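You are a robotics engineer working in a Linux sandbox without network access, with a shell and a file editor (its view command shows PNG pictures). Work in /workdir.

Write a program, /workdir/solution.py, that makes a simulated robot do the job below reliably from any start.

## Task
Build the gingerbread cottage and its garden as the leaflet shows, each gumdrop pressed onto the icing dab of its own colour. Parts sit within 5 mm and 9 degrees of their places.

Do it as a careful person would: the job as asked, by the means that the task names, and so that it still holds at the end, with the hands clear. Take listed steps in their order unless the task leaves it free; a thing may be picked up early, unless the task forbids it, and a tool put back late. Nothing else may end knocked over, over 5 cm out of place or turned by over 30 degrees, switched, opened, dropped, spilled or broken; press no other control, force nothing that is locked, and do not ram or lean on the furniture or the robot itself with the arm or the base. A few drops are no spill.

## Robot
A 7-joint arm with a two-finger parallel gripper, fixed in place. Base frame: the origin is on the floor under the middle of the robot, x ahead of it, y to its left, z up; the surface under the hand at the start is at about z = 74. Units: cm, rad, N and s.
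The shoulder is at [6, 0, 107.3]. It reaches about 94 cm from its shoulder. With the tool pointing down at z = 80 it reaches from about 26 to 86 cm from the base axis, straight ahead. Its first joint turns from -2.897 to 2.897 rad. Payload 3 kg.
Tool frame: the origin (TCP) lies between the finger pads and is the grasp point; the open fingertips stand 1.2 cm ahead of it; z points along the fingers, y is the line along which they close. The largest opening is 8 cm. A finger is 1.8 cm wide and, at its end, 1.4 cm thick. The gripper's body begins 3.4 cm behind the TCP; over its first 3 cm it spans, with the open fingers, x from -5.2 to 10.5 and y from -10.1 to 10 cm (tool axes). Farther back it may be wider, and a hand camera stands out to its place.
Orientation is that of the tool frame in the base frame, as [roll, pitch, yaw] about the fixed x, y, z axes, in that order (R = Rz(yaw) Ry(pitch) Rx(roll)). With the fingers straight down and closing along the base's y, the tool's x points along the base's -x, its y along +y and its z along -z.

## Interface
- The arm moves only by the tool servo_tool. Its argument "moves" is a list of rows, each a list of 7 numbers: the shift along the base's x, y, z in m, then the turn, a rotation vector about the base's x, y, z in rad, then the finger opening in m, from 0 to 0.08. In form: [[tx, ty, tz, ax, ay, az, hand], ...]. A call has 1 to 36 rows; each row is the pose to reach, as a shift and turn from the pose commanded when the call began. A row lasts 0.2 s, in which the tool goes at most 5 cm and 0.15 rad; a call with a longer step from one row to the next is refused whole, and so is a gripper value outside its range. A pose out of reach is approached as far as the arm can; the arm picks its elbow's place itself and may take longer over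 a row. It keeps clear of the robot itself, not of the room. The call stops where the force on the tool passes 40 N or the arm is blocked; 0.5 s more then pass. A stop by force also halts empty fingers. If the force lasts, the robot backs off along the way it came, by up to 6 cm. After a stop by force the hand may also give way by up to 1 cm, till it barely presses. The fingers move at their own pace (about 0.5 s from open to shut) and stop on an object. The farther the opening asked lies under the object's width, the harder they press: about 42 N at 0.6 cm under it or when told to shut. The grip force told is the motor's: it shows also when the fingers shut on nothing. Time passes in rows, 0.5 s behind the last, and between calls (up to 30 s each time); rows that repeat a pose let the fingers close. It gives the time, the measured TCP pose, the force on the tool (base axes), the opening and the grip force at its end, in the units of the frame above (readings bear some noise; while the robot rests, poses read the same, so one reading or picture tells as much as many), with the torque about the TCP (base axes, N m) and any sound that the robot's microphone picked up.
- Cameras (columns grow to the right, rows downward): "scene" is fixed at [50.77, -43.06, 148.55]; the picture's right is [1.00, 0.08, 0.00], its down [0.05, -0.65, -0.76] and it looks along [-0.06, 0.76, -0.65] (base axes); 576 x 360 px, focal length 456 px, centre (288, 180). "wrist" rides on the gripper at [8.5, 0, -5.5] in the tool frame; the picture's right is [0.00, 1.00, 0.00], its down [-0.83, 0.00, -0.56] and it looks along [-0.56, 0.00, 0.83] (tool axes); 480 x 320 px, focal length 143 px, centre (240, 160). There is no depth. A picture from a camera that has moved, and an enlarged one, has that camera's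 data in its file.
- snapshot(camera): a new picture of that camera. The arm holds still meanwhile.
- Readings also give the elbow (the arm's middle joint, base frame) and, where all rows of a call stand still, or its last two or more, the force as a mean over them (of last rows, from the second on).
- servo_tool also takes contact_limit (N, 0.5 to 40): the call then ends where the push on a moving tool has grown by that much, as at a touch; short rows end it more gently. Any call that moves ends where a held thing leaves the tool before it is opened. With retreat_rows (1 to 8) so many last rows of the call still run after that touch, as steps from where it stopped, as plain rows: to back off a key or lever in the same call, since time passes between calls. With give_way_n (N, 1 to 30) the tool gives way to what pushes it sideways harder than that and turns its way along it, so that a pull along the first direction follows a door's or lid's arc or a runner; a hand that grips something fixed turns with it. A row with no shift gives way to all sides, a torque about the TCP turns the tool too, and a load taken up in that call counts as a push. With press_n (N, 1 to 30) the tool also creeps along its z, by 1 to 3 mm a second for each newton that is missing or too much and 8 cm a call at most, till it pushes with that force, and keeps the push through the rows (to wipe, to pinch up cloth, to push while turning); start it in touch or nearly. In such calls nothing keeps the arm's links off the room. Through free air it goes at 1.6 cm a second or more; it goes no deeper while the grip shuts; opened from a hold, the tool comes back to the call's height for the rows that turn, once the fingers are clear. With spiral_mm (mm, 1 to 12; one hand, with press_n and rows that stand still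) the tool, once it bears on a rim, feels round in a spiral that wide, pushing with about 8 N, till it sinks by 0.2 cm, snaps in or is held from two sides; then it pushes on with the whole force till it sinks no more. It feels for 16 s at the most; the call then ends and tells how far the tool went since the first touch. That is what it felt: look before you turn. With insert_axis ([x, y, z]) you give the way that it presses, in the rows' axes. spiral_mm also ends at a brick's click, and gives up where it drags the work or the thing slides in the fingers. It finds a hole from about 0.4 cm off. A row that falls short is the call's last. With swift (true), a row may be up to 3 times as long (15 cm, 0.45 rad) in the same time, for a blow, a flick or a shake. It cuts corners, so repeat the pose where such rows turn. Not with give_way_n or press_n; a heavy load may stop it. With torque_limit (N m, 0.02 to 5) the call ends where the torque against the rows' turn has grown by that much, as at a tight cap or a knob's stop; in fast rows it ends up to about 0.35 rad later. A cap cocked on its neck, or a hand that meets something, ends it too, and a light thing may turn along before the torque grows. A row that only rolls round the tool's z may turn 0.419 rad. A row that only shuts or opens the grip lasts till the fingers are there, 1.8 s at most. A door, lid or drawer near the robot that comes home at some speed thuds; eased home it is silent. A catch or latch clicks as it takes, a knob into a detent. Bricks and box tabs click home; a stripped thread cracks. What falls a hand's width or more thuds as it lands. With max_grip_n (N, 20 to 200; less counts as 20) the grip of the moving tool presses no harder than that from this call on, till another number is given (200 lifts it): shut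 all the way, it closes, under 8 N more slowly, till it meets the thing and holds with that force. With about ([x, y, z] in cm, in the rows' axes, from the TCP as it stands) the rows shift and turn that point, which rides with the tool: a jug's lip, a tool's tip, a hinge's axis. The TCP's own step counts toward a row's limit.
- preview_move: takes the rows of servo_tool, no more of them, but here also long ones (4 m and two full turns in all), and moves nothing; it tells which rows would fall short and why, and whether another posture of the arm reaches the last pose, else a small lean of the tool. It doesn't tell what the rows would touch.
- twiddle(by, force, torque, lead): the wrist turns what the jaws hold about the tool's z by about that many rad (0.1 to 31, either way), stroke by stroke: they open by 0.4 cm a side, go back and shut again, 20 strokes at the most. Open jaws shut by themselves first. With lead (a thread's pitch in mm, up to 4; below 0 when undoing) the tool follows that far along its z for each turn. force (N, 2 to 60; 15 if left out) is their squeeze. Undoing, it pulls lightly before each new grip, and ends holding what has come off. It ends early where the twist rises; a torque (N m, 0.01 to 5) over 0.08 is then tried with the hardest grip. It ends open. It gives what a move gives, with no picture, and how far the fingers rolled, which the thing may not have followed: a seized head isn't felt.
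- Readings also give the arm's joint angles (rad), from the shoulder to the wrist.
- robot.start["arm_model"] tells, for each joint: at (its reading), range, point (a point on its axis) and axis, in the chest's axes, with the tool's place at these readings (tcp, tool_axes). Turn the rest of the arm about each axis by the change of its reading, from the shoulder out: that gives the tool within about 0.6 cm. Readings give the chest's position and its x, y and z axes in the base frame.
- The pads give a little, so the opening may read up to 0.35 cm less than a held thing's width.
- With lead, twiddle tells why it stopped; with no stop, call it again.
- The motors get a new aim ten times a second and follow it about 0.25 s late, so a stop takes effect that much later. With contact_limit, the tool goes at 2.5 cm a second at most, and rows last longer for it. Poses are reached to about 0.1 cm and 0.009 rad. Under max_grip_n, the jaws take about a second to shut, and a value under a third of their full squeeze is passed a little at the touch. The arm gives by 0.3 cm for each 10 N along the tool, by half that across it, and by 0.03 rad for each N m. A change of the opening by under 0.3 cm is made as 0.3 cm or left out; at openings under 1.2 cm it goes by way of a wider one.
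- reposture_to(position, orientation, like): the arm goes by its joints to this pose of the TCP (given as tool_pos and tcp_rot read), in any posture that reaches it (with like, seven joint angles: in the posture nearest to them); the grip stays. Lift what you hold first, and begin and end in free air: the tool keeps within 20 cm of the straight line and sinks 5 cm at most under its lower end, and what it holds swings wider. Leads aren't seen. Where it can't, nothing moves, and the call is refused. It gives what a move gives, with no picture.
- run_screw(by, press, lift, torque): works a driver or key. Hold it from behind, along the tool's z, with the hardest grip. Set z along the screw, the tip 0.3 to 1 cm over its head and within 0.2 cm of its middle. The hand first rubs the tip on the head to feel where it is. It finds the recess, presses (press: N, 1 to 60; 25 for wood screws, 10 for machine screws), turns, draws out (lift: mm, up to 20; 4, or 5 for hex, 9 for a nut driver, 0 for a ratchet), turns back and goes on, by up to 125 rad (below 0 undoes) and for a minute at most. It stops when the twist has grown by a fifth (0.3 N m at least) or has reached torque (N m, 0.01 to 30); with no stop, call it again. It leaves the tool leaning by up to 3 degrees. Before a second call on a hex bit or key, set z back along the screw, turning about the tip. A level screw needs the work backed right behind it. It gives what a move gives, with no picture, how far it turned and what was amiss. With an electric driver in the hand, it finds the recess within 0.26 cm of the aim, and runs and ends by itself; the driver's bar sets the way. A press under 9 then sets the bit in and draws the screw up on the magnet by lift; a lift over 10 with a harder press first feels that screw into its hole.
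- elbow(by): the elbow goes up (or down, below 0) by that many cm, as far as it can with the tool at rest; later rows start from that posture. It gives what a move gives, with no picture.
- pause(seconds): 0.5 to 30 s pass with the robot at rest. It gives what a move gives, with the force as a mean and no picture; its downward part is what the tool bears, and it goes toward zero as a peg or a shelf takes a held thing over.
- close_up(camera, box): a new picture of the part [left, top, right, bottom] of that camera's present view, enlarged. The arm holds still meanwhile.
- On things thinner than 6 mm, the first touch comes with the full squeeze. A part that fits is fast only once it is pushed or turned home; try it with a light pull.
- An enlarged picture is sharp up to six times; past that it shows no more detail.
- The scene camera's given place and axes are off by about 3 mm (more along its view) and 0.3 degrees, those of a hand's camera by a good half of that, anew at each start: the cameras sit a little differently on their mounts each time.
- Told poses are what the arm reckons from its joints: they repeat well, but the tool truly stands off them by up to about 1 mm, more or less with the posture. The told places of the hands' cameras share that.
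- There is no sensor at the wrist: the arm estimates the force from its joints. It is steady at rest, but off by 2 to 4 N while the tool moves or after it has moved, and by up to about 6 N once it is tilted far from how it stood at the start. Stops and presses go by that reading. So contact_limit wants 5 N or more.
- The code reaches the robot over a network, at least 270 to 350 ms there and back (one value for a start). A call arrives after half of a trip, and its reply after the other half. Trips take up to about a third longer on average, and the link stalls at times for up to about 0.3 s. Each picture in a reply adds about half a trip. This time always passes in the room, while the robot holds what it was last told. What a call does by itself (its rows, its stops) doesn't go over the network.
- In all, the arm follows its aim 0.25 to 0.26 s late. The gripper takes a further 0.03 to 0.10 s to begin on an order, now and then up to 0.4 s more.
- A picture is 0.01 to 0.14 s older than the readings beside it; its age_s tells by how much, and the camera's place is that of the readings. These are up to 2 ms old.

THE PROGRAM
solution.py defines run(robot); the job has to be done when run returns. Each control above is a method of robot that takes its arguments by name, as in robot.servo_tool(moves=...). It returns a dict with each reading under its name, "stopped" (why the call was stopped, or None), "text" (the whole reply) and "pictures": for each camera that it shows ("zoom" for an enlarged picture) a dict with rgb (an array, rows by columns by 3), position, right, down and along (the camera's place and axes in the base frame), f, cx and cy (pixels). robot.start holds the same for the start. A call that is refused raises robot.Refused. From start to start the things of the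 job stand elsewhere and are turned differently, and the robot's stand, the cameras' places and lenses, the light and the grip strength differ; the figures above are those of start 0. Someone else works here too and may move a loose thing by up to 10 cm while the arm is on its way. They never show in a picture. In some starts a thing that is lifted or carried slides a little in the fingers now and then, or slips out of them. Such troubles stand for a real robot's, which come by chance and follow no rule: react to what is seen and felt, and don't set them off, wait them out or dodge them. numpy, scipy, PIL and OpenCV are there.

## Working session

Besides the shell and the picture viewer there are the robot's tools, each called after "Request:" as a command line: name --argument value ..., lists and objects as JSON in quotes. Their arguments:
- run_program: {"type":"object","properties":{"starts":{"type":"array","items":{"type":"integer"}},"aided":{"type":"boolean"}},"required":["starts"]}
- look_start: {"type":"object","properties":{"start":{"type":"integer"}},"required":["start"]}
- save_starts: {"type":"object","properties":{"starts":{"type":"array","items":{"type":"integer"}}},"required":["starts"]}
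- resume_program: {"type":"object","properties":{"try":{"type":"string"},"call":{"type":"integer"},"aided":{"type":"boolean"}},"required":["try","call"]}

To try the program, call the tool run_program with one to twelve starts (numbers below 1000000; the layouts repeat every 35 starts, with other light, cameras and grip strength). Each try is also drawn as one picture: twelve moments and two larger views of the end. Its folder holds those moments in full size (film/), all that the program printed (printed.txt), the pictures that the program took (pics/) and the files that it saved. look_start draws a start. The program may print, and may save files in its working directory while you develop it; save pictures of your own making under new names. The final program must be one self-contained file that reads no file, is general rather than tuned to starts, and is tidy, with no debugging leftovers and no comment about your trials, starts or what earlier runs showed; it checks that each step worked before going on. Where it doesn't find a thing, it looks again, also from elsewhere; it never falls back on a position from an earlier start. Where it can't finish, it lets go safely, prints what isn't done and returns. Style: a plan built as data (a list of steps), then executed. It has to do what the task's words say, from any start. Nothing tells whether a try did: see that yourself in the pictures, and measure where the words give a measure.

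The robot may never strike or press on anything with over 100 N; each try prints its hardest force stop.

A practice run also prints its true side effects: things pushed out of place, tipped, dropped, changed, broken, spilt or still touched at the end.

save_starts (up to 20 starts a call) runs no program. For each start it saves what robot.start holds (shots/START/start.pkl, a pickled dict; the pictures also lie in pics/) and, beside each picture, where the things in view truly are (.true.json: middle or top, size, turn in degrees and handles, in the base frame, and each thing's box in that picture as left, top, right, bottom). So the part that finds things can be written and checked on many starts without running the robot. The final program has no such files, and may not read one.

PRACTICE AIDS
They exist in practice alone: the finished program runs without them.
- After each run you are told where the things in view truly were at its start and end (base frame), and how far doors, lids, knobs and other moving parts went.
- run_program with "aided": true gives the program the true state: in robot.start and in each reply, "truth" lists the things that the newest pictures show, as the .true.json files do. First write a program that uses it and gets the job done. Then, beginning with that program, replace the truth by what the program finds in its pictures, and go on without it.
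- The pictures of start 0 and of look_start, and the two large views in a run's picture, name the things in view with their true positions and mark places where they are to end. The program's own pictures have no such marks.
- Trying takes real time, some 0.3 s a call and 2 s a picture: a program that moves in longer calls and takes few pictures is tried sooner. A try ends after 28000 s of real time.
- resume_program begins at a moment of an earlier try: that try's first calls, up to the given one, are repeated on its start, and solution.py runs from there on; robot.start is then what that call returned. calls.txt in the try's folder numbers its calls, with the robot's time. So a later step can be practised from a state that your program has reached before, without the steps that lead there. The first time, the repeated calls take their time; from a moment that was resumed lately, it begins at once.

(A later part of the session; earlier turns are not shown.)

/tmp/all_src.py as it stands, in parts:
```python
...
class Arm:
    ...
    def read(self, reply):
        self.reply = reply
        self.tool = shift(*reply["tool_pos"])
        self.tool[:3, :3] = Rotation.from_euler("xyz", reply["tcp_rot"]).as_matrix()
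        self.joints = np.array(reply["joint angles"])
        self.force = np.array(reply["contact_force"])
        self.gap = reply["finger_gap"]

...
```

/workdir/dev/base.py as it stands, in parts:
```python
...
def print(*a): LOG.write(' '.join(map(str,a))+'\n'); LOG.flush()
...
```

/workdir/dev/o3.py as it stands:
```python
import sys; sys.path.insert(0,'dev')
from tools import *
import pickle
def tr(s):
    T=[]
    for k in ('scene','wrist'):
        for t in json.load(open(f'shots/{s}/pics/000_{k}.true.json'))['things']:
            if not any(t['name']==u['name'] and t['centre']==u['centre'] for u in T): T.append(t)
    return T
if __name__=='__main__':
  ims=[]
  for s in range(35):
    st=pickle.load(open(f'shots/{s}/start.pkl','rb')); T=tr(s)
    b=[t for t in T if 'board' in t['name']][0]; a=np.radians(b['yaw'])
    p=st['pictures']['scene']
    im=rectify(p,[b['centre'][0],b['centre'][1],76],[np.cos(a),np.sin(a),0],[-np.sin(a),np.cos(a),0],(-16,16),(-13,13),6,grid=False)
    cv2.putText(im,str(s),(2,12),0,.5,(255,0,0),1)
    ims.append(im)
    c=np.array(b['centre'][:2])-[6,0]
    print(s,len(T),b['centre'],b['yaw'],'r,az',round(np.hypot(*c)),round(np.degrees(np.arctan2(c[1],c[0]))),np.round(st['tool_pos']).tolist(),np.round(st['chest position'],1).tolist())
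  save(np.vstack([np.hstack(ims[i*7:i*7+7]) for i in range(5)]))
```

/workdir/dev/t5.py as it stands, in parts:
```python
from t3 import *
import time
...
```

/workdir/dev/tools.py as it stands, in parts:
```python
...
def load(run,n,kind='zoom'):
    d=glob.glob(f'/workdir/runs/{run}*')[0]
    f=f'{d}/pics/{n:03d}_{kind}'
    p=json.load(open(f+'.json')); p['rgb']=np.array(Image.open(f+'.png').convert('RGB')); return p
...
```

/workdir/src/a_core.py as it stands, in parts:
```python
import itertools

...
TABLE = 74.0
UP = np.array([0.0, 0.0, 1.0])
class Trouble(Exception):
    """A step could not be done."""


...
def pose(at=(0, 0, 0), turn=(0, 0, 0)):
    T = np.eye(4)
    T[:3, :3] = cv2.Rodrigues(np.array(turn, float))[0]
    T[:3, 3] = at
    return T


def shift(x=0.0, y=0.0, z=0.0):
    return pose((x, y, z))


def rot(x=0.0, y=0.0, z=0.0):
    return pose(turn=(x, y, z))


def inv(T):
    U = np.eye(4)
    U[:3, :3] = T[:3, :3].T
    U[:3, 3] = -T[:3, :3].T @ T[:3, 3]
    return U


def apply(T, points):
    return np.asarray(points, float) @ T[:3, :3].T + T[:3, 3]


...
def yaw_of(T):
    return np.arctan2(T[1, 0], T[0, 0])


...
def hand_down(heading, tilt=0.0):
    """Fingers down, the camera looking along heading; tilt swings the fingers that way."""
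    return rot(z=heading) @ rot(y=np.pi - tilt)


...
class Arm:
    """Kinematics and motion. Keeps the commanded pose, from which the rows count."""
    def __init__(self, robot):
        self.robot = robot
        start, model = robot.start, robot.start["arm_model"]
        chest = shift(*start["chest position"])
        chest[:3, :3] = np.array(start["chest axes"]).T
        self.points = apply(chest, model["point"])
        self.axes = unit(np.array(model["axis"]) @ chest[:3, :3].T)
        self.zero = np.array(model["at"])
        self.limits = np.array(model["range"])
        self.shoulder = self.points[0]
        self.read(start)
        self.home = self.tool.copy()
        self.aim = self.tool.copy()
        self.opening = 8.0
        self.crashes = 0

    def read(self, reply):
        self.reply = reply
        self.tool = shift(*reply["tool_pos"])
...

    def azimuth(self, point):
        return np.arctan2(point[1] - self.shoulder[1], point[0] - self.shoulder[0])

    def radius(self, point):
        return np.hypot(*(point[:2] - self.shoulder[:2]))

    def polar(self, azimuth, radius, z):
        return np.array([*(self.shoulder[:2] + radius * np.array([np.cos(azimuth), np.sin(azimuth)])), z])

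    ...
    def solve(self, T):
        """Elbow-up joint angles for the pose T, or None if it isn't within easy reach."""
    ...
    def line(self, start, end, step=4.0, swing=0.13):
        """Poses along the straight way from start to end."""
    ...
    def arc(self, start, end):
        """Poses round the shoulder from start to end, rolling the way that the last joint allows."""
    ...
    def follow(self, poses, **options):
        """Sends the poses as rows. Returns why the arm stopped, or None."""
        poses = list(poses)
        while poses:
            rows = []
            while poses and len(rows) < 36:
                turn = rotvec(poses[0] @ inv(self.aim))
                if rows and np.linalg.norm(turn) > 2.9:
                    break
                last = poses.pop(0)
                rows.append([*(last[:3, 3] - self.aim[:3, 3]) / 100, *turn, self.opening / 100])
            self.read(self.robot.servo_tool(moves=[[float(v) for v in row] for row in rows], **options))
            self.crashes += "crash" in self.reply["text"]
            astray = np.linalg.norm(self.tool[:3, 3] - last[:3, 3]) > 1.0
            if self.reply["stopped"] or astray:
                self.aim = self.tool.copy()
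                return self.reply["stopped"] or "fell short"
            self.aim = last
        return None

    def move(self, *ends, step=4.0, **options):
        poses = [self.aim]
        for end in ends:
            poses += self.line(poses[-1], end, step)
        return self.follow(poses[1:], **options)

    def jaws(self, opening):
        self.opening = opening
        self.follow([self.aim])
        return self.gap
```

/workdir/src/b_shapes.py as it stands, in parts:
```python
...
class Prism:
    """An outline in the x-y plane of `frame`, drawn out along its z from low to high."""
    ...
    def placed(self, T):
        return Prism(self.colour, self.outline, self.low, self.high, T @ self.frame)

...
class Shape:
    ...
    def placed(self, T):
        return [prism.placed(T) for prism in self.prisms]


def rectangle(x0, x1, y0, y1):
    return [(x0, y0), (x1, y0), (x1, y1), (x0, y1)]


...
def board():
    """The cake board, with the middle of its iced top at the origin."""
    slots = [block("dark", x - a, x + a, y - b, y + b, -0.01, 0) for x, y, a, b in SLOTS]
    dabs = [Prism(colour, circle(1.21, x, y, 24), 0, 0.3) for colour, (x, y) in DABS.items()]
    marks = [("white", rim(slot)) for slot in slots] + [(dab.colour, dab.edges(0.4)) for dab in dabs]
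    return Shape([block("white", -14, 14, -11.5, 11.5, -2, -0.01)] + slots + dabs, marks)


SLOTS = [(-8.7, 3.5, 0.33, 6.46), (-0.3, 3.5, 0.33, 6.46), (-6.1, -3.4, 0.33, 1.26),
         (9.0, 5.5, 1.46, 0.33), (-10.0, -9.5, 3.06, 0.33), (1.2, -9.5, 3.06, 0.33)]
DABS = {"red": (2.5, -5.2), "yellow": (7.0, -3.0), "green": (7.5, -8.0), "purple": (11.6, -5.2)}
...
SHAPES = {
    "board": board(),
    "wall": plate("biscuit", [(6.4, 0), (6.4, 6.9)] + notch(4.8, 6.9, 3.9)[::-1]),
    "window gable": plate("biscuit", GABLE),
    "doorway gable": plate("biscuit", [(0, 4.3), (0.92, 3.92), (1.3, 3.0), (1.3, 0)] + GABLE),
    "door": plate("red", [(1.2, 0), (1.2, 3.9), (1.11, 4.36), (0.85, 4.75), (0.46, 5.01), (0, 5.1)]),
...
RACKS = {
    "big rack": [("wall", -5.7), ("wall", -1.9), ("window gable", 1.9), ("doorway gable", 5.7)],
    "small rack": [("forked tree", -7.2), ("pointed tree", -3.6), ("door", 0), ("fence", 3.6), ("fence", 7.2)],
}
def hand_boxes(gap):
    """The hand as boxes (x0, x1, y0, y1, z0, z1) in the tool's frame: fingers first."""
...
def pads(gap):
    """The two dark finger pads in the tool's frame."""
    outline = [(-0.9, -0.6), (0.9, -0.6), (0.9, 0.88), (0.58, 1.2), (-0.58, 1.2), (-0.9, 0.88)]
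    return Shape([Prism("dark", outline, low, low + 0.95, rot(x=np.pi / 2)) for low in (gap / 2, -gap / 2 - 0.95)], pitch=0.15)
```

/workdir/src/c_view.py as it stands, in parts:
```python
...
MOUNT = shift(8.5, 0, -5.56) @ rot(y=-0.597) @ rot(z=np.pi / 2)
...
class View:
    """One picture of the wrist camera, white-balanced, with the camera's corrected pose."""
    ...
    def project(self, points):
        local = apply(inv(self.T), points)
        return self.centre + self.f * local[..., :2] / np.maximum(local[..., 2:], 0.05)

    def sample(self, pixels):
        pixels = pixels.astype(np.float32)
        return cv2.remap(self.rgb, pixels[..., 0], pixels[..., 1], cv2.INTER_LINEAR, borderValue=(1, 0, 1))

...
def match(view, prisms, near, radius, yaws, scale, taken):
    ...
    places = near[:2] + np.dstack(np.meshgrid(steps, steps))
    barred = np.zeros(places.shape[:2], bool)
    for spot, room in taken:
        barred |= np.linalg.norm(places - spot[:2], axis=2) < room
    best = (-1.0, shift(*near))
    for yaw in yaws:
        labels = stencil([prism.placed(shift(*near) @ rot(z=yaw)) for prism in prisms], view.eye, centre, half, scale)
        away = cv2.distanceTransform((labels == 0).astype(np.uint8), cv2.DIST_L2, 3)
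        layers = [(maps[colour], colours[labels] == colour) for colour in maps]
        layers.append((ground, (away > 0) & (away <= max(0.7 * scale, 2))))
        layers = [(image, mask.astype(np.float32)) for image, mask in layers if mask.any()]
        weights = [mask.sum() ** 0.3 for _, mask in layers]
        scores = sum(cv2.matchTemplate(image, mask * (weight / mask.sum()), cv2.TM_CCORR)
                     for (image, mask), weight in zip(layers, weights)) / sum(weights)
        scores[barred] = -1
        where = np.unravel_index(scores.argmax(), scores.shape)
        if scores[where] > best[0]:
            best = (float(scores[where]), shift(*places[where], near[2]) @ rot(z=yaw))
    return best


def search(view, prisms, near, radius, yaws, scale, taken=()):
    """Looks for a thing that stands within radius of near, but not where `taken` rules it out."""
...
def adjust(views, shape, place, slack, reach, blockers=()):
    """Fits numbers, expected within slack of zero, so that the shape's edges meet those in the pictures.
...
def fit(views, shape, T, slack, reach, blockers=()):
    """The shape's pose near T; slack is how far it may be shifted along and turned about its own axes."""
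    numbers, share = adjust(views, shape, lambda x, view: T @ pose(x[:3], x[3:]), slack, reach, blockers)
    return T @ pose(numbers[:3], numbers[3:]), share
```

View /workdir/pics/m.png

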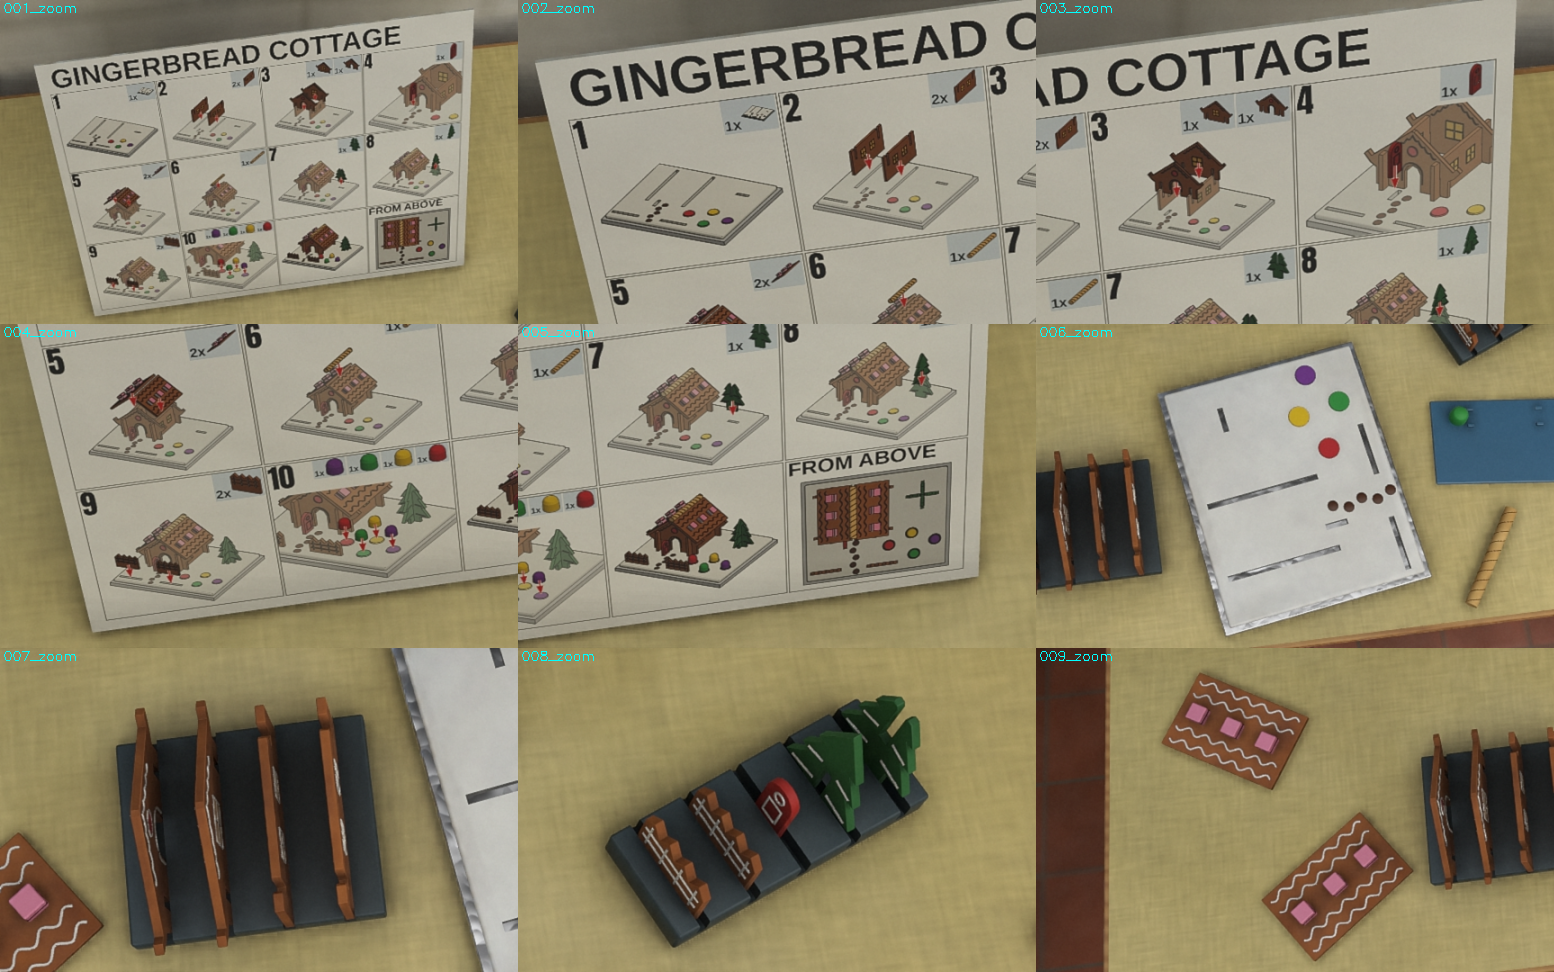

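```bash
cd /workdir; df -h . | tail -1; du -sh runs; cat dev/r2.py; cat runs/025_start60/log.txt | cut -c1-170 | head -70; ls runs/025_start60 runs/025_start60/pics | head -40; head -5 runs/025_start60/calls.txt | cut -c1-200; python3 - <<'E'
import sys; sys.path.insert(0,'dev')
from o3 import *
import collections
R=collections.defaultdict(list); Z=[]
for s in range(35):
    st=pickle.load(open(f'shots/{s}/start.pkl','rb')); Z.append(st['tool_pos']+[st['pictures']['wrist']['f']])
    T=tr(s); b=[t for t in T if 'board' in t['name']][0]; B=np.array(b['centre'][:2])-[6,0]
    for t in T:
        c=np.array(t['centre'][:2])-[6,0]; az=np.arctan2(c[1],c[0])-np.arctan2(B[1],B[0]); u=B/np.hypot(*B)
        R[t['name'].split()[-1]].append((np.hypot(*c),np.degrees(az),(c-B)@u,(c-B)@[-u[1],u[0]]))
for k,v in R.items(): print(k,len(v),np.round(np.min(v,0)),np.round(np.max(v,0)))
print(np.min(Z,0),np.max(Z,0))
E
```

```text
/dev/vda        252G  1.9G   80G   3% /
475M	runs
def run(robot):
    a=A(robot)
    S=robot.start['pictures']['scene']
    T=robot.start['truth']
    def G(g,**kw):
        a.gap=g; r=a.last=robot.servo_tool(moves=[[0,0,0,0,0,0,g/100]],**kw)
        print('G',r['finger_gap'],r['finger_force'],'heard' in r['text'])
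    def sz(P,rad):
        q=np.array([S['right'],S['down'],S['along']])@(np.array(P)-S['position']); u=S['cx']+S['f']*q[0]/q[2]; v=S['cy']+S['f']*q[1]/q[2]; h=S['f']*rad/q[2]
        return robot.close_up(camera='scene',box=[max(0,u-1.6*h),max(0,v-h),min(576,u+1.6*h),min(360,v+h)])
    log=[]
    for name,dz in (('doorway',.2),('window',.2),('side wall',.2)):
        t=min([t for t in T if name in t['name']],key=lambda t:abs(t['centre'][1]))
        R=orient(np.radians(t['yaw'])); g=np.array(t['centre']); g[2]=t['foot_top_z'][1]-dz
        a.move([g[0],g[1],98],R,gap=2.2)
        a.move(g+[0,0,3],R); G(0); G(1.5)
        a.zoom(t['centre'],7)
        a.move(g,R,contact_limit=8)
        G(.46)
        pg=a.pose()
        a.move(g+[0,0,4],R,v=1)
        a.move([g[0],g[1],100],R,v=2)
        robot.snapshot(camera='wrist')
        a.zoom(a.pose()[0]-[0,0,t['size'][2]/2],7)
        P=np.array([58,-5,112.]); y=np.array(S['position'])-P; y/=np.linalg.norm(y)
        z=np.array([1,0,0.]); z-=y*(z@y); z/=np.linalg.norm(z)
        a.move([55,15,110],orient(0),v=2)
        Rs=np.stack([np.cross(y,z),y,z],1)
        a.move(P,Rs,v=2,w=.08)
        sz(P+z*t['size'][2]/2.4,6.5)
        log.append((name,t,pg,a.pose()))
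        a.move([55,0,110],orient(0),v=2,w=.08)
        a.move([g[0],g[1],100],R,v=2)
        a.move(pg[0]+[0,0,3],R); a.move(pg[0]+[0,0,3],R)
        a.move(pg[0],R,contact_limit=8)
        G(1.5)
        a.move([g[0],g[1],98],R)
    # micro moves
    for P,psi in (([50,5,84],0),([55,12,84],1.5)):
        R=orient(psi); a.move([P[0],P[1],98],R); a.move(P,R)
        rng=np.random.default_rng(0); M=[]
        for k in range(50):
            d=rng.normal(size=3)*rng.choice([.02,.05,.15]); n=int(rng.choice([1,3]))
            p0,R0=a.pose(); t0=a.last['clock']
            a.last=robot.servo_tool(moves=[[*(d*j/n/100),0,0,0,.015] for j in range(1,n+1)])
            p1,R1=a.pose()
            print('MICRO',n,np.round(d,2),np.round(p1-p0-d,2),np.round(Rot.from_matrix(R1@R0.T).as_rotvec()*1000),round(a.last['clock']-t0,1))
    pickle.dump(log,open('log.pkl','wb'))
grip 75.47 75.45 [-0.1, 0.1, 0.7] 1.97 12.7 None []
above 78.04 78.05 [-1.0, 1.5, -0.3] 1.97 12.5 None []
red 0.30 77.79 77.75 [-0.4, 1.1, -0.3] 1.97 12.5 None []
red 0.15 77.77 77.6 [-1.4, 0.1, 3.8] 1.97 12.6 None []
red 0.00 77.76 77.45 [-2.2, -0.8, 6.0] 1.97 13.0 None []
back 77.76 77.45 [-2.2, -0.9, 6.0] 1.97 13.0 None []
[{'name': 'red gumdrop', 'centre': [45.2, 48.6, 77.3], 'size': [2.1, 2.1, 2.0], 'yaw': -8.0, 'tilt': 0, 'foot_top_z': [76.3, 78.3]}]
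regrip 77.78 77.45 [-1.0, 2.1, -0.3] 1.97 12.6 None []
pull 0.15 77.77 77.6 [-1.5, 1.4, 3.4] 1.97 12.3 None []
pull 0.3 77.78 77.75 [-1.2, 1.8, 0.3] 1.97 12.5 None []
pull 0.5 77.93 77.95 [-0.6, 1.9, -0.2] 1.97 12.7 None []
pull 0.8 78.28 78.25 [-0.5, 1.9, -1.4] 1.97 12.7 None []
pull 1.2 78.7 78.65 [0.4, 1.3, -0.6] 1.97 12.7 None []
[('iced cake board', [46.6, 54.2, 75.1]), ('red gumdrop', [45.2, 48.6, 78.2])]
grip 75.47 75.45 [0.9, 0.2, 0.2] 1.78 0.1 None []
above 77.91 78.05 [0.3, 1.3, 1.2] 1.78 0.1 None []
yellow 0.30 77.78 77.75 [0.1, 1.1, 0.0] 1.78 0.1 None []
yellow 0.15 77.61 77.6 [0.4, 1.0, 0.0] 1.78 0.0 None []
yellow 0.00 77.47 77.45 [0.1, 1.2, -0.4] 1.78 0.1 None []
yellow -0.15 77.46 77.3 [-1.1, -0.1, 3.8] 1.78 0.1 None []
back 77.47 77.45 [-0.1, 1.1, 0.3] 1.78 0.1 None []
[{'name': 'yellow gumdrop', 'centre': [32.8, 33.5, 75.0], 'size': [2.1, 2.1, 2.0], 'yaw': -77.0, 'tilt': 0, 'foot_top_z': [74.0, 75.9]}]
regrip 77.47 77.45 [0.1, 1.2, -0.4] 1.78 0.1 None []
pull 0.15 77.58 77.6 [0.2, 0.4, -0.6] 1.78 0.1 None []
pull 0.3 77.7 77.75 [0.5, 0.9, -0.6] 1.78 0.0 None []
pull 0.5 77.98 77.95 [-0.1, 1.2, -1.2] 1.78 0.0 None []
pull 0.8 78.27 78.25 [0.6, 2.6, -0.2] 1.78 0.0 None []
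pull 1.2 78.65 78.65 [-0.3, 0.6, -1.2] 1.78 0.1 None []
[('iced cake board', [46.6, 54.2, 75.1]), ('yellow gumdrop', [32.8, 33.5, 75.0])]
grip 75.96 75.95 [-0.4, 0.4, 0.4] 1.97 12.8 None []
above 78.02 78.05 [-1.3, 0.8, 0.6] 1.97 12.9 None []
green 0.30 77.81 77.75 [-0.4, 0.9, 1.0] 1.97 12.3 None []
green 0.15 77.79 77.6 [-1.0, 0.0, 5.1] 1.97 13.1 None []
green 0.00 77.78 77.45 [-0.2, -0.7, 7.2] 1.97 12.9 None []
green -0.15 77.77 77.3 [-2.6, -1.9, 11.4] 1.97 12.5 None []
green -0.30 77.76 77.15 [-1.9, -2.7, 13.4] 1.97 13.1 None []
green -0.45 77.61 77.0 [-2.6, -2.8, 13.4] 2.02 13.7 None []
back 77.6 77.45 [-1.4, -0.7, 5.3] 1.99 13.2 None []
[{'name': 'green gumdrop', 'centre': [47.4, 43.3, 77.3], 'size': [2.1, 2.1, 2.0], 'yaw': 64.0, 'tilt': 0, 'foot_top_z': [76.3, 78.3]}]
regrip 77.61 77.45 [-0.6, 0.7, 0.8] 1.99 12.7 None []
pull 0.15 77.61 77.6 [-0.7, 0.7, 0.8] 1.99 13.2 None []
pull 0.3 77.7 77.75 [-0.1, 1.1, 1.1] 1.99 13.0 None []
pull 0.5 77.93 77.95 [-0.4, 1.1, 0.1] 1.99 12.7 None []
pull 0.8 78.25 78.25 [0.3, 1.0, 0.0] 1.99 13.2 None []
pull 1.2 78.65 78.65 [-0.3, 0.9, -0.8] 1.99 13.0 None []
[('iced cake board', [46.6, 54.2, 75.1]), ('green gumdrop', [47.3, 43.3, 78.4])]
runs/025_start60:
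calls.txt
data.pkl
film
film.png
log.txt
pics
printed.txt
solution.py

runs/025_start60/pics:
000_scene.json
000_scene.png
000_wrist.json
000_wrist.png
002_wrist.json
002_wrist.png
003_zoom.json
003_zoom.png
005_zoom.json
005_zoom.png
010_zoom.json
010_zoom.png
015_zoom.json
015_zoom.png
025_zoom.json
025_zoom.png
033_zoom.json
033_zoom.png
041_zoom.json
041_zoom.png
045_zoom.json
045_zoom.png
056_zoom.json
056_zoom.png
064_zoom.json
064_zoom.png
072_zoom.json
072_zoom.png
076_zoom.json
1 1.9 s servo_tool
2 2.2 s snapshot
3 2.6 s close_up
4 4.1 s servo_tool
5 4.4 s close_up
board 35 [46.  0.  0.  0.] [70.  0.  0.  0.]
wall 70 [51. 14. -5. 18.] [81. 28. 15. 30.]
gable 70 [53. 19. -6. 25.] [84. 33. 17. 37.]
panel 70 [ 43.  25. -21.  20.] [84. 52.  9. 52.]
fence 70 [ 58. -28.  -4. -32.] [ 80. -13.  21. -16.]
half 70 [ 61. -37.  -6. -42.] [ 89. -18.  27. -26.]
door 35 [ 60. -31.  -4. -35.] [ 83. -16.  23. -23.]
roll 35 [ 36. -44. -26. -49.] [ 87. -10.  18.  -8.]
gumdrop 105 [ 34. -51. -30. -48.] [87. 15. 26. 12.]
[  1.21 -15.02  99.67 143.4 ] [ 53.81  53.41 108.79 143.4 ]
```

```bash
cd /workdir; python3 - <<'E'
import re
s=open('src/c_view.py').read()
old=s[s.index("        layers = [(maps[colour], colours[labels] == colour) for colour in maps]"):s.index("        scores[barred] = -1")]
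new='''        ring = ((away > 0) & (away <= max(0.7 * scale, 2))).astype(np.float32)
        masks = {colour: (colours[labels] == colour).astype(np.float32) for colour in maps}
        weights = {colour: mask.sum() ** 0.3 for colour, mask in masks.items() if mask.any()}
        body = sum(cv2.matchTemplate(maps[colour], masks[colour] * (weight / masks[colour].sum()), cv2.TM_CCORR)
                   for colour, weight in weights.items()) / sum(weights.values())
        scores = body * (1 + cv2.matchTemplate(ground, ring / ring.sum(), cv2.TM_CCORR)) / 2
'''
s=s.replace(old,new)
open('src/c_view.py','w').write(s)
E
sed -i 's/^from t3 import \*$/from t3 import */' dev/t5.py; cd dev; python3 t5.py 2>&1 | sed 's/ t[0-9]\.[0-9]//g' | cut -c1-150
```

```text
38  big 0.56 0.1 0.02 big 0.66 0.3 0.02 sma 0.14 48.0 -1.24 sma 0.16 48.4 -1.19 leaf 0.44 [-0.254 -0.491] 0.92 [0.25 0.02] 0.83
    roof            | 0.52 0.3 (0.19) | 0.56 0.3 (0.21) | 0.78 0.4 (0.25) [ 0.248 -0.253  0.085] 0.94
    roof            | 0.57 0.3 (0.19) | 0.62 0.2 (0.22) | 0.78 0.2 (0.23) [ 0.133 -0.208  0.08 ] 0.93
    wafer           | 0.64 0.2 (0.24) | 0.70 0.3 (0.27) | 0.74 0.1 (0.28) [-0.172  0.037  0.197] 0.84
    red gumdrop     | 0.34 0.4 (0.09) | 0.57 0.3 (0.08) | 0.80 0.4 (0.03) [-0.346 -0.061  0.192] 1.0
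    yellow gumdrop  | 0.65 0.3 (0.17) | 0.73 0.2 (0.17) | 0.80 0.1 (0.18) [ 0.113 -0.086 -0.062] 1.0
    green gumdrop   | 0.69 0.5 (0.31) | 0.76 0.7 (0.31) | 0.85 0.0 (0.13) [-0.056  0.033 -0.026] 1.0
    purple gumdrop  | 0.49 0.3 (0.04) | 0.62 0.2 (0.04) | 0.83 0.1 (0.03) [0.138 0.044 0.29 ] 1.0
48  big 0.52 0.3 -0.03 big 0.59 0.1 -0.03 sma 0.47 0.5 -0.03 sma 0.58 0.2 -0.03 leaf 0.5 [ 0.827 -0.206] 0.79 [-0.029  0.032] 0.82
    roof            | 0.54 0.2 (0.23) | 0.61 0.3 (0.23) | 0.73 0.3 (0.24) [-0.014 -0.272 -0.093] 0.94
    roof            | 0.44 0.2 (0.23) | 0.52 0.2 (0.23) | 0.73 0.1 (0.24) [ 0.017  0.075 -0.088] 0.94
    wafer           | 0.67 0.9 (0.32) | 0.74 0.3 (0.33) | 0.81 0.2 (0.33) [ 0.185 -0.062  0.136] 0.82
    red gumdrop     | 0.51 0.2 (0.18) | 0.65 0.3 (0.26) | 0.78 0.3 (0.07) [-0.079 -0.242 -0.211] 1.0
    yellow gumdrop  | 0.67 0.3 (0.16) | 0.54 0.4 (0.15) | 0.84 0.2 (0.12) [ 0.114 -0.169 -0.144] 0.81
    green gumdrop   | 0.41 0.3 (0.29) | 0.53 0.2 (0.37) | 0.77 0.2 (0.29) [ 0.169  0.127 -0.075] 1.0
    purple gumdrop  | 0.49 0.3 (0.07) | 0.62 0.3 (0.07) | 0.81 0.2 (0.04) [-0.004  0.224 -0.092] 1.0
60  big 0.59 0.1 -0.02 big 0.69 0.1 -0.02 sma 0.54 0.2 0.00 sma 0.63 0.2 0.00 leaf 0.45 [-0.182 -0.382] 0.88 [ 1.792 -0.071] 0.96
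    roof            | 0.66 0.1 (0.22) | 0.73 0.0 (0.24) | 0.80 0.0 (0.25) [ 0.024 -0.024 -0.025] 0.96
    roof            | 0.63 0.1 (0.22) | 0.69 0.1 (0.24) | 0.79 0.2 (0.25) [ 0.166  0.175 -0.013] 0.96
    wafer           | 0.62 0.2 (0.27) | 0.70 0.2 (0.28) | 0.72 0.2 (0.32) [-0.119  0.142  0.059] 0.91
    red gumdrop     | 0.59 0.1 (0.19) | 0.67 0.1 (0.23) | 0.83 0.1 (0.06) [0.038 0.057 0.119] 1.0
    yellow gumdrop  | 0.44 0.4 (0.17) | 0.19 48.1 (0.19) | 0.81 0.1 (0.13) [-0.047  0.112 -0.173] 0.91
    green gumdrop   | 0.66 0.2 (0.37) | 0.78 0.2 (0.38) | 0.85 0.1 (0.27) [ 0.101 -0.098  0.107] 1.0
    purple gumdrop  | 0.65 0.2 (0.47) | 0.75 0.2 (0.50) | 0.86 0.1 (0.04) [0.187 0.048 0.173] 1.0
63  big 0.49 0.4 0.00 big 0.60 0.4 0.00 sma 0.33 0.3 0.00 sma 0.37 0.3 0.00 leaf 0.48 [-0.048 -0.472] 1.0 [ 0.005 -0.002] 0.99
    roof            | 0.66 0.1 (0.23) | 0.70 0.2 (0.23) | 0.80 0.2 (0.25) [-0.192  0.03  -0.045] 0.94
    roof            | 0.62 0.3 (0.23) | 0.67 0.2 (0.24) | 0.71 0.2 (0.24) [-0.049 -0.21  -0.045] 0.96
    wafer           | 0.67 0.2 (0.24) | 0.67 0.3 (0.25) | 0.74 0.1 (0.27) [-0.042  0.01  -0.064] 0.83
    red gumdrop     | 0.55 0.2 (0.10) | 0.69 0.2 (0.09) | 0.82 0.1 (0.09) [ 0.067 -0.138  0.128] 1.0
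    yellow gumdrop  | 0.74 0.2 (0.15) | 0.78 0.2 (0.16) | 0.83 0.2 (0.12) [-0.09  -0.154 -0.134] 0.84
    green gumdrop   | 0.46 0.1 (0.37) | 0.66 0.1 (0.41) | 0.85 0.1 (0.20) [ 0.123 -0.02   0.15 ] 1.0
67  big 0.57 0.1 -0.02 big 0.66 0.1 -0.02 sma 0.53 0.2 -0.02 sma 0.63 0.2 -0.02 leaf 0.43 [ 0.041 -0.382] 0.98 [ 0.058 -0.03 ] 0.99
    roof            | 0.67 0.2 (0.23) | 0.72 0.1 (0.24) | 0.79 0.2 (0.24) [ 0.222  0.041 -0.016] 0.94
    roof            | 0.64 0.2 (0.23) | 0.68 0.1 (0.24) | 0.73 0.1 (0.26) [ 0.153  0.038 -0.005] 0.96
    wafer           | 0.68 0.4 (0.27) | 0.70 0.3 (0.29) | 0.71 0.2 (0.29) [-0.026  0.142 -0.052] 0.88
    red gumdrop     | 0.53 0.2 (0.16) | 0.65 0.1 (0.23) | 0.82 0.1 (0.07) [-0.034  0.16   0.096] 1.0
    yellow gumdrop  | 0.63 0.1 (0.16) | 0.69 0.2 (0.17) | 0.79 0.1 (0.13) [ 0.058  0.095 -0.338] 0.94
    green gumdrop   | 0.68 0.3 (0.29) | 0.76 0.4 (0.35) | 0.85 0.2 (0.34) [-0.166  0.09  -0.008] 1.0
49  big 0.61 0.1 -0.02 big 0.67 0.0 -0.02 sma 0.56 0.2 0.00 sma 0.63 0.2 0.00 leaf 0.53 [-0.21  -0.145] 0.78 [ 0.079 -0.036] 0.79
    roof            | 0.70 0.1 (0.22) | 0.73 0.1 (0.22) | 0.79 0.1 (0.25) [ 0.029 -0.074 -0.035] 0.95
    roof            | 0.59 0.1 (0.24) | 0.62 0.1 (0.25) | 0.79 0.3 (0.25) [ 0.025  0.251 -0.03 ] 0.97
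    wafer           | 0.21 7.5 (0.21) | 0.23 7.2 (0.22) | 0.75 0.1 (0.30) [-0.028  0.131 -0.055] 0.94
    red gumdrop     | 0.21 44.3 (0.21) | 0.24 44.4 (0.24) | 0.84 0.1 (0.10) [-0.073 -0.037  0.118] 1.0
    yellow gumdrop  | 0.64 0.1 (0.16) | 0.71 0.2 (0.14) | 0.81 0.2 (0.18) [-0.059  0.192 -0.211] 1.0
    green gumdrop   | 0.75 0.1 (0.22) | 0.80 0.0 (0.27) | 0.87 0.1 (0.45) [ 0.029  0.113 -0.067] 1.0
```

```bash
cd /workdir; cat >> src/c_view.py <<'E'


class Camera:
    """The wrist camera. Every picture also tells the arm where its commanded pose really lies."""

    def __init__(self, arm):
        self.arm = arm
        self.white = np.array([200.0, 200.0, 195.0])
        self.amend = np.eye(4)
        self.lens = View(arm.robot.start["pictures"]["wrist"], self.white, self.amend, arm.gap)
        self.anchor = None

    def shoot(self, points):
        """A picture that is enlarged to just hold the points."""
        size = np.array(self.lens.rgb.shape[1::-1], float)
        self.lens.T = self.arm.aim @ MOUNT
        pixels = np.clip(self.lens.project(points), 0, size)
        half = size * np.clip(1.12 * (np.ptp(pixels, axis=0) / size).max(), 1 / 6, 1) / 2
        middle = np.clip((pixels.min(0) + pixels.max(0)) / 2, half, size - half)
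        reply = self.arm.robot.close_up(camera="wrist", box=[float(v) for v in (*middle - half, *middle + half)])
        view = View(reply["pictures"]["zoom"], self.white, self.amend, self.arm.gap)
        self.arm.rebase(view.tool)
        return view

    def calibrate(self):
        """Finds how the camera sits on its mount from where it sees the finger pads."""
        gap = self.arm.jaws(3.0)
        view = self.shoot(apply(self.arm.aim, 1.2 * pads(gap).cloud))
        view.hand = view.hand[2:]
        numbers, share = adjust([view], pads(gap), lambda x, _: view.told @ inv(pose(x[:3], x[3:])) @ inv(MOUNT),
                                [0.15] * 3 + [0.002] * 3, 0.4)
        if share > 0.5:
            self.amend = pose(numbers[:3], numbers[3:])
        return share > 0.5
E
sed -i '/self.anchor = None/d' src/c_view.py
python3 - <<'E'
s=open('/workdir/src/a_core.py').read()
s=s.replace('''    """A step could not be done."""
''','''    """Something didn't go as it should."""
''')
s=s.replace('''        self.crashes = 0

''','''        self.crashes = 0
        self.trust = 0.0

''')
s=s.replace('''    def azimuth(self, point):''','''    def rebase(self, seen):
        """Brings the commanded pose in line with the finer pose that comes with a picture."""
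        position = self.trust * self.aim[:3, 3] + (1 - self.trust) * seen[:3, 3]
        self.aim = seen.copy()
        self.aim[:3, 3] = position
        self.trust = 0.4

    def azimuth(self, point):''')
s=s.replace('''            if self.reply["stopped"] or astray:
                self.aim = self.tool.copy()
                return self.reply["stopped"] or "fell short"
            self.aim = last
''','''            if self.reply["stopped"] or astray:
                self.aim, self.trust = self.tool.copy(), 0.0
                return self.reply["stopped"] or "fell short"
            if np.abs(last - self.aim).max() > 2:
                self.trust = 0.0
            self.aim = last
''')
open('/workdir/src/a_core.py','w').write(s)
E
cat > src/d_scene.py <<'E'


# ------------------------------------------------------------------ what is where

FULL_TURN = np.arange(45) * 2 * np.pi / 45
# how a thing is searched for: its yaws, pixels per cm, and the slack of its fit (shifts and turns, in its own axes)
SEARCH = {
    "board": (FULL_TURN, 1.6, [0.5, 0.5, 0.1, 0.002, 0.002, 0.04]),
    "rack": (FULL_TURN, 2.0, [0.5, 0.5, 0.05, 0.002, 0.002, 0.04]),
    "roof": (FULL_TURN[:23], 3.0, [0.5, 0.5, 0.1, 0.01, 0.01, 0.05]),
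    "wafer": (FULL_TURN[:23], 3.5, [0.5, 0.5, 0.4, 0.05, 0.001, 0.05]),
    "gumdrop": ([0.0], 5.0, [0.5, 0.5, 0.3, 0.001, 0.001, 0.001]),
}


class Thing:
    """A thing with its pose, which rides with its carrier: the rack that it stands in, or the board."""

    def __init__(self, name, carrier=None, local=None):
        self.name, self.kind, self.shape = name, name.split()[-1], SHAPES[name]
        self.carrier, self.local = carrier, local

    @property
    def T(self):
        if self.carrier is None:
            return self.local
        return None if self.carrier.T is None else self.carrier.T @ self.local

    @T.setter
    def T(self, T):
        self.local = T if self.carrier is None else inv(self.carrier.T) @ T

    @property
    def cloud(self):
        return apply(self.T, self.shape.cloud)


def box_round(point, half, height=0.0):
    return point + np.array(list(itertools.product((-half, half), (-half, half), (-height, height))))


def clearance(tool, boxes, cloud):
    """The least distance of the boxes, given in the tool's frame, from the cloud and the table."""
    local = apply(inv(tool), cloud)
    local = local[(np.abs(local[:, :2]) < 15).all(1), None]
    beyond = np.maximum(boxes[:, 0::2] - local, local - boxes[:, 1::2])
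    distance = np.linalg.norm(np.maximum(beyond, 0), axis=2) + np.minimum(beyond.max(2), 0)
    lowest = np.minimum(boxes[:, 0::2] * tool[2, :3], boxes[:, 1::2] * tool[2, :3]).sum(1).min() + tool[2, 3]
    return min(distance.min(initial=4.0), lowest - TABLE + 0.5)


class Scene:
    """Knows the things on the table, finds them and moves the hand about between them."""

    def __init__(self, robot):
        self.arm = Arm(robot)
        self.camera = Camera(self.arm)
        self.board, self.leaflet = Thing("board"), Thing("leaflet")
        self.things = [self.board, self.leaflet]
        for name, content in RACKS.items():
            rack = Thing(name)
            self.things += [rack] + [Thing(part, rack, shift(0, y, 0.8)) for part, y in content]
        self.things += [Thing(name) for name in ("roof", "roof", "wafer", *(colour + " gumdrop" for colour in DABS))]
        self.held, self.hold = None, np.eye(4)

    def others(self, *without):
        return [thing for thing in self.things if thing.T is not None and thing is not self.held and thing not in without]

    def obstacles(self, *without):
        return np.concatenate([np.zeros((0, 3))] + [thing.cloud for thing in self.others(*without)])

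    def blockers(self, thing):
        """The prisms that may hide a part of the thing from the camera."""
        near = self.arm.aim[:3, 3] if thing is self.held else thing.T[:3, 3]
        prisms = [prism for other in self.others(thing) if np.linalg.norm((other.T[:3, 3] - near)[:2]) < 28
                  for prism in other.shape.placed(other.T)[:1 if other is self.board else None]]
        if self.held not in (None, thing):
            prisms += self.held.shape.placed(self.arm.aim @ self.hold)
        return prisms

    def boxes(self):
        """The hand with what it holds."""
        boxes = hand_boxes(self.arm.gap)
        if self.held:
            cloud = apply(self.hold, self.held.shape.cloud)
            boxes = np.r_[boxes, [np.c_[cloud.min(0), cloud.max(0)].ravel()]]
        return boxes

    def travel(self, goal):
        """Goes up, across and down to the pose, high enough to pass over everything."""
        arm, cloud, boxes = self.arm, self.obstacles(), self.boxes()
        for height in max(arm.aim[2, 3], goal[2, 3]) + np.arange(0, 27, 2):
            start, end = (shift(z=height - T[2, 3]) @ T for T in (arm.aim, goal))
            way = arm.arc(start, end)
            if all(clearance(T, boxes, cloud) > 2.5 for T in [start, *way]):
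                break
        stop = arm.follow(arm.line(arm.aim, start, 2.5) + [start] + way + [end] + arm.line(end, goal, 2.5))
        if stop:
            raise Trouble(f"the arm was stopped on its way ({stop})")

    def viewpoints(self, point, height):
        """Poses from which the camera looks down on the point, the handiest first, each from another side."""
        arm, cloud, boxes, found = self.arm, self.obstacles(), self.boxes(), []
        for side in np.arange(4) * np.pi / 2:
            heading = arm.azimuth(point) + side
            for tilt, slant, extra in ((-0.3, 0, 0), (-0.3, 0, 6), (0, 0.3, 0), (0.2, 0.5, 0), (-0.6, -0.3, 0), (0, 0.4, 8)):
                eye = point + (height + extra) * (UP - np.tan(slant) * rot(z=heading)[:3, 0])
                T = shift(*eye) @ hand_down(heading, tilt) @ shift(*-MOUNT[:3, 3])
                q = arm.solve(T)
                if q is not None and clearance(T, boxes, cloud) > 2.5:
                    found.append((abs(q[6] - arm.joints[6]) + 5 * abs(slant) + 0.1 * extra, T))
                    break
        return [T for _, T in sorted(found, key=lambda pair: pair[0])]

    def spot(self, thing, view, near, radius):
        """Searches the picture for the thing, with all that it carries. Returns a score and the pose."""
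        yaws, scale, _ = SEARCH[thing.kind]
        load = [other for other in self.others(thing) + self.things if other.carrier is thing]
        prisms = thing.shape.prisms + [prism for other in dict.fromkeys(load) for prism in other.shape.placed(other.local)]
        taken = [(point, 1.0 + min(thing.shape.high[:2]) / 2) for other in self.others(thing, *load)
                 if other.kind in ("board", "rack", thing.kind) for point in footprint(other)]
        return search(view, prisms, np.r_[near[:2], TABLE + 2 * (thing is self.board)], radius, yaws, scale, taken)

    def refit(self, thing, views, reach, slack=None):
        """Fits the thing's pose to the pictures. Returns whether it is there."""
        slack = SEARCH[thing.kind][2] if slack is None else slack
        T, share = fit(views, thing.shape, thing.T, slack, reach, self.blockers(thing))
        if share > 0.5:
            thing.T = T
        return share > 0.5

    def sweep(self, azimuth, offsets):
        """Pictures from high up, at these angles round the shoulder."""
        for offset in offsets:
            point = self.arm.polar(azimuth + offset, 60, TABLE)
            self.travel(shift(*point + 42 * UP) @ hand_down(azimuth + offset + np.pi / 2, -0.3) @ shift(*-MOUNT[:3, 3]))
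            yield self.camera.shoot(apply(shift(*point) @ rot(z=azimuth + offset), box_round(0, 1) * [32, 20, 0]))

    def survey(self):
        """Finds the board, where the fixed camera points or else anywhere in reach, and then all the rest."""
        arm, fixed = self.arm, self.arm.robot.start["pictures"]["scene"]
        focus = np.array(fixed["position"]) + np.array(fixed["along"]) * (TABLE - fixed["position"][2]) / fixed["along"][2]
        arm.move(shift(z=max(0, TABLE + 32 - arm.aim[2, 3])) @ arm.aim)
        for view in self.sweep(arm.azimuth(focus), (0, -0.4, 0.4, 0.8, -0.8, -1.2)):
            score, T = self.spot(self.board, view, view.eye, 26)
            if score > 0.33:
                self.board.T = T
                if self.refit(self.board, [view], 1.0):
                    break
        else:
            raise Trouble("the cake board isn't in sight")
        icing = apply(self.board.T, np.mgrid[-13:13.1, -10:10.1, 0:1].reshape(3, -1).T)
        self.camera.white = self.camera.white * np.median(view.sample(view.project(icing)[None])[0], 0)
        calibrated, views = self.camera.calibrate(), []
        for view in self.sweep(arm.azimuth(self.board.T[:3, 3]), (-0.7, -0.35, 0, 0.35, 0.7)):
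            views.append(view)
            calibrated = calibrated or self.camera.calibrate()
        self.find_leaflet()
        for thing in self.things[2:]:
            if thing.carrier is None:
                score, T = max((self.spot(thing, view, view.eye, 32) for view in views), key=lambda pair: pair[0])
                thing.T = T if score > 0.4 else None

    def find_leaflet(self):
        """The leaflet stands behind the board and is only in the way; its foot tells where."""
        arm, middle = self.arm, self.board.T[:3, 3]
        azimuth = arm.azimuth(middle)
        near = arm.polar(azimuth, arm.radius(middle) + 24, TABLE)
        self.travel(shift(*arm.polar(azimuth, arm.radius(middle) - 5, TABLE + 36)) @ hand_down(azimuth, -0.1))
        view = self.camera.shoot(box_round(near, 34))
        foot = Prism("paper", rectangle(-21, 21, 0, 4), -0.3, 0, self.leaflet.shape.prisms[0].frame)
        score, T = search(view, [foot], near, 12, azimuth - np.pi / 2 + np.arange(-5, 6) * 0.14, 1.5)
        if score > 0.25:
            self.leaflet.T = T
            self.refit(self.leaflet, [view], 2.0, [2, 2, 0.05, 0.003, 0.003, 0.1])

    def locate(self, thing):
        """Finds a thing on the table afresh: where it last was, from two sides, then all over. Returns the picture."""
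        for wide in (False, True):
            if wide:
                views = self.sweep(self.arm.azimuth(self.board.T[:3, 3]), (0.9, 0.55, 0.2, -0.15, -0.5, -0.85))
                score, T = max((self.spot(thing, view, view.eye, 34) for view in views), key=lambda pair: pair[0])
                thing.T = T if score > 0.3 else None
            if thing.T is None:
                continue
            near, size = thing.T[:3, 3], max(thing.shape.high[:2])
            for viewpoint in self.viewpoints(near, 22 + size)[:2]:
                self.travel(viewpoint)
                view = self.camera.shoot(box_round(near, 8 + size / 2))
                score, T = self.spot(thing, view, near, 12)
                if score > 0.4:
                    thing.T = T
                    if self.refit(thing, [view], 0.7):
                        return view
        raise Trouble(f"the {thing.name} isn't in sight")


def footprint(thing):
    """Points all over the ground that the thing covers."""
    (x0, y0), (x1, y1) = thing.shape.low[:2] + 1, thing.shape.high[:2] - 1
    xs, ys = (np.linspace(a, b, 1 + int(np.ceil(max(b - a, 0) / 2))) for a, b in ((x0, x1), (y0, y1)))
    return apply(thing.T, [(x, y, 0) for x in xs for y in ys])
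E
grep -n "taken" src/c_view.py
```

```text
83:def match(view, prisms, near, radius, yaws, scale, taken):
97:    for spot, room in taken:
116:def search(view, prisms, near, radius, yaws, scale, taken=()):
117:    """Looks for a thing that stands within radius of near, but not where `taken` rules it out."""
118:    score, T = match(view, prisms, near, radius, yaws, scale, taken)
120:        score, T = match(view, prisms, T[:3, 3], 4, yaws, scale, taken)
122:    return match(view, prisms, T[:3, 3], 1.2, fine, 2 * scale, taken)
```

```bash
cd /workdir; python3 - <<'E'
s=open('src/c_view.py').read()
s=s.replace('''    for spot, room in taken:
        barred |= np.linalg.norm(places - spot[:2], axis=2) < room
''','''    for T, extent in taken:
        barred |= (np.abs((places - T[:2, 3]) @ rot(z=yaw_of(T))[:2, :2]) < extent).all(2)
''')
s=s.replace("but not where `taken` rules it out.","but not in the `taken` rectangles (pose, half size).")
open('src/c_view.py','w').write(s)
s=open('src/d_scene.py').read()
s=s[:s.index('\n\ndef footprint')]
s=s.replace('''        load = [other for other in self.others(thing) + self.things if other.carrier is thing]
        prisms = thing.shape.prisms + [prism for other in dict.fromkeys(load) for prism in other.shape.placed(other.local)]
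        taken = [(point, 1.0 + min(thing.shape.high[:2]) / 2) for other in self.others(thing, *load)
                 if other.kind in ("board", "rack", thing.kind) for point in footprint(other)]
''','''        prisms = thing.shape.prisms + [prism for other in self.things if other.carrier is thing
                                       for prism in other.shape.placed(other.local)]
        taken = [(other.T, other.shape.high[:2] + min(thing.shape.high[:2]) / 2) for other in self.others(thing)
                 if other.kind in ("board", "rack") or other.name == thing.name]
''')
open('src/d_scene.py','w').write(s)
E
cat > src/e_plan.py <<'E'


# ------------------------------------------------------------------ the plan

Grip = namedtuple("Grip", "spots tilts opening squeeze width turns")
Step = namedtuple("Step", "part goal way")

LEANS = (0, 0.15, -0.15, 0.3, -0.3, 0.45, -0.45, 0.6, -0.6)


def by_faces(*spots):
    return Grip(spots, LEANS, 1.5, 0.46, 0.6, 2)


# spots: where the pads' middle may lie (x, z in the part's axes); turns: in how many ways round the part is the same
GRIPS = {
    "wall": by_faces((0, 6.45), (0, 6.7)),
    "window gable": by_faces((0, 9.25)),
    "doorway gable": by_faces((0, 9.25)),
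    "door": by_faces((0, 4.7), (0, 4.95), (0, 5.15)),
    "forked tree": by_faces((0, 7.5), (0, 7.8)),
    "pointed tree": by_faces((0, 8.0)),
    "fence": by_faces((0.75, 3.6), (-0.75, 3.6), (2.1, 3.6), (-2.1, 3.6)),
    "roof": Grip([(0, 1.85)], (0.35, -0.35, 0.2, -0.2, 0.5, -0.5, 0.05, -0.05), 2.5, 1.44, 1.66, 2),
    "wafer": Grip([(0, 1.25)], (0, 0.15, -0.15, 0.3, -0.3), 2.8, 1.2, 1.4, 2),
    **{colour + " gumdrop": Grip([(0, 1.3)], LEANS, 3.4, 1.75, 2.0, 16) for colour in DABS},
}


def into_slot(shape):
    """The foot's corner on the camera's side enters first and then guides the rest of it."""
    reach = np.abs(shape.cloud[shape.cloud[:, 2] < 0.1, 0]).max()
    lean = max(0.08, 0.25 / reach)

    def corner(inward, height, tilt):
        return shift(reach - inward, 0, height) @ rot(y=tilt) @ shift(-reach)

    return [[corner(0.3, 1.3, lean)], [corner(0.3, 0.65, lean)],
            [corner(0.1, 0.5, lean), corner(0, 0.4, lean * 0.8), corner(-0.03, 0.35, lean * 0.4), corner(-0.03, 0.3, 0), np.eye(4)]]


def over_notches(depth):
    return lambda shape: [[shift(z=depth + 0.5)], [shift(z=depth / 2), np.eye(4)]]


def onto_rests(shape):
    return [[shift(z=1.5)], [np.eye(4)]]


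def slot(index):
    x, y, half_x, half_y = SLOTS[index]
    return shift(x, y, -1.0) @ rot(z=np.pi / 2 * (half_y > half_x))


def roof(side):
    """A panel on the gables' slopes, a hair above them and short of the stops at the eaves."""
    return HOUSE @ rot(z=side) @ shift(6.56, 0, 4.48) @ rot(y=np.radians(40)) @ shift(-4.25, 0, 0.08)


HOUSE = shift(-4.5, 3.5)
PLAN = [
    Step("wall", slot(0), into_slot),
    Step("wall", slot(1), into_slot),
    Step("window gable", HOUSE @ shift(y=4.8), over_notches(5.9)),
    Step("doorway gable", HOUSE @ shift(y=-4.8), over_notches(5.9)),
    Step("door", slot(2), into_slot),
    Step("roof", roof(0), onto_rests),
    Step("roof", roof(np.pi), onto_rests),
    Step("wafer", HOUSE @ shift(z=10.15), onto_rests),
    Step("forked tree", slot(3), into_slot),
    Step("pointed tree", slot(3) @ shift(z=1.0) @ rot(z=np.pi / 2), over_notches(7.0)),
    Step("fence", slot(4), into_slot),
    Step("fence", slot(5), into_slot),
    *(Step(colour + " gumdrop", shift(*DABS[colour], 0.3), onto_rests) for colour in ("red", "yellow", "green", "purple")),
]
E
sed -i 's/^import itertools$/import itertools\nfrom collections import namedtuple/' src/a_core.py; echo
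```

```text
(no output)
```

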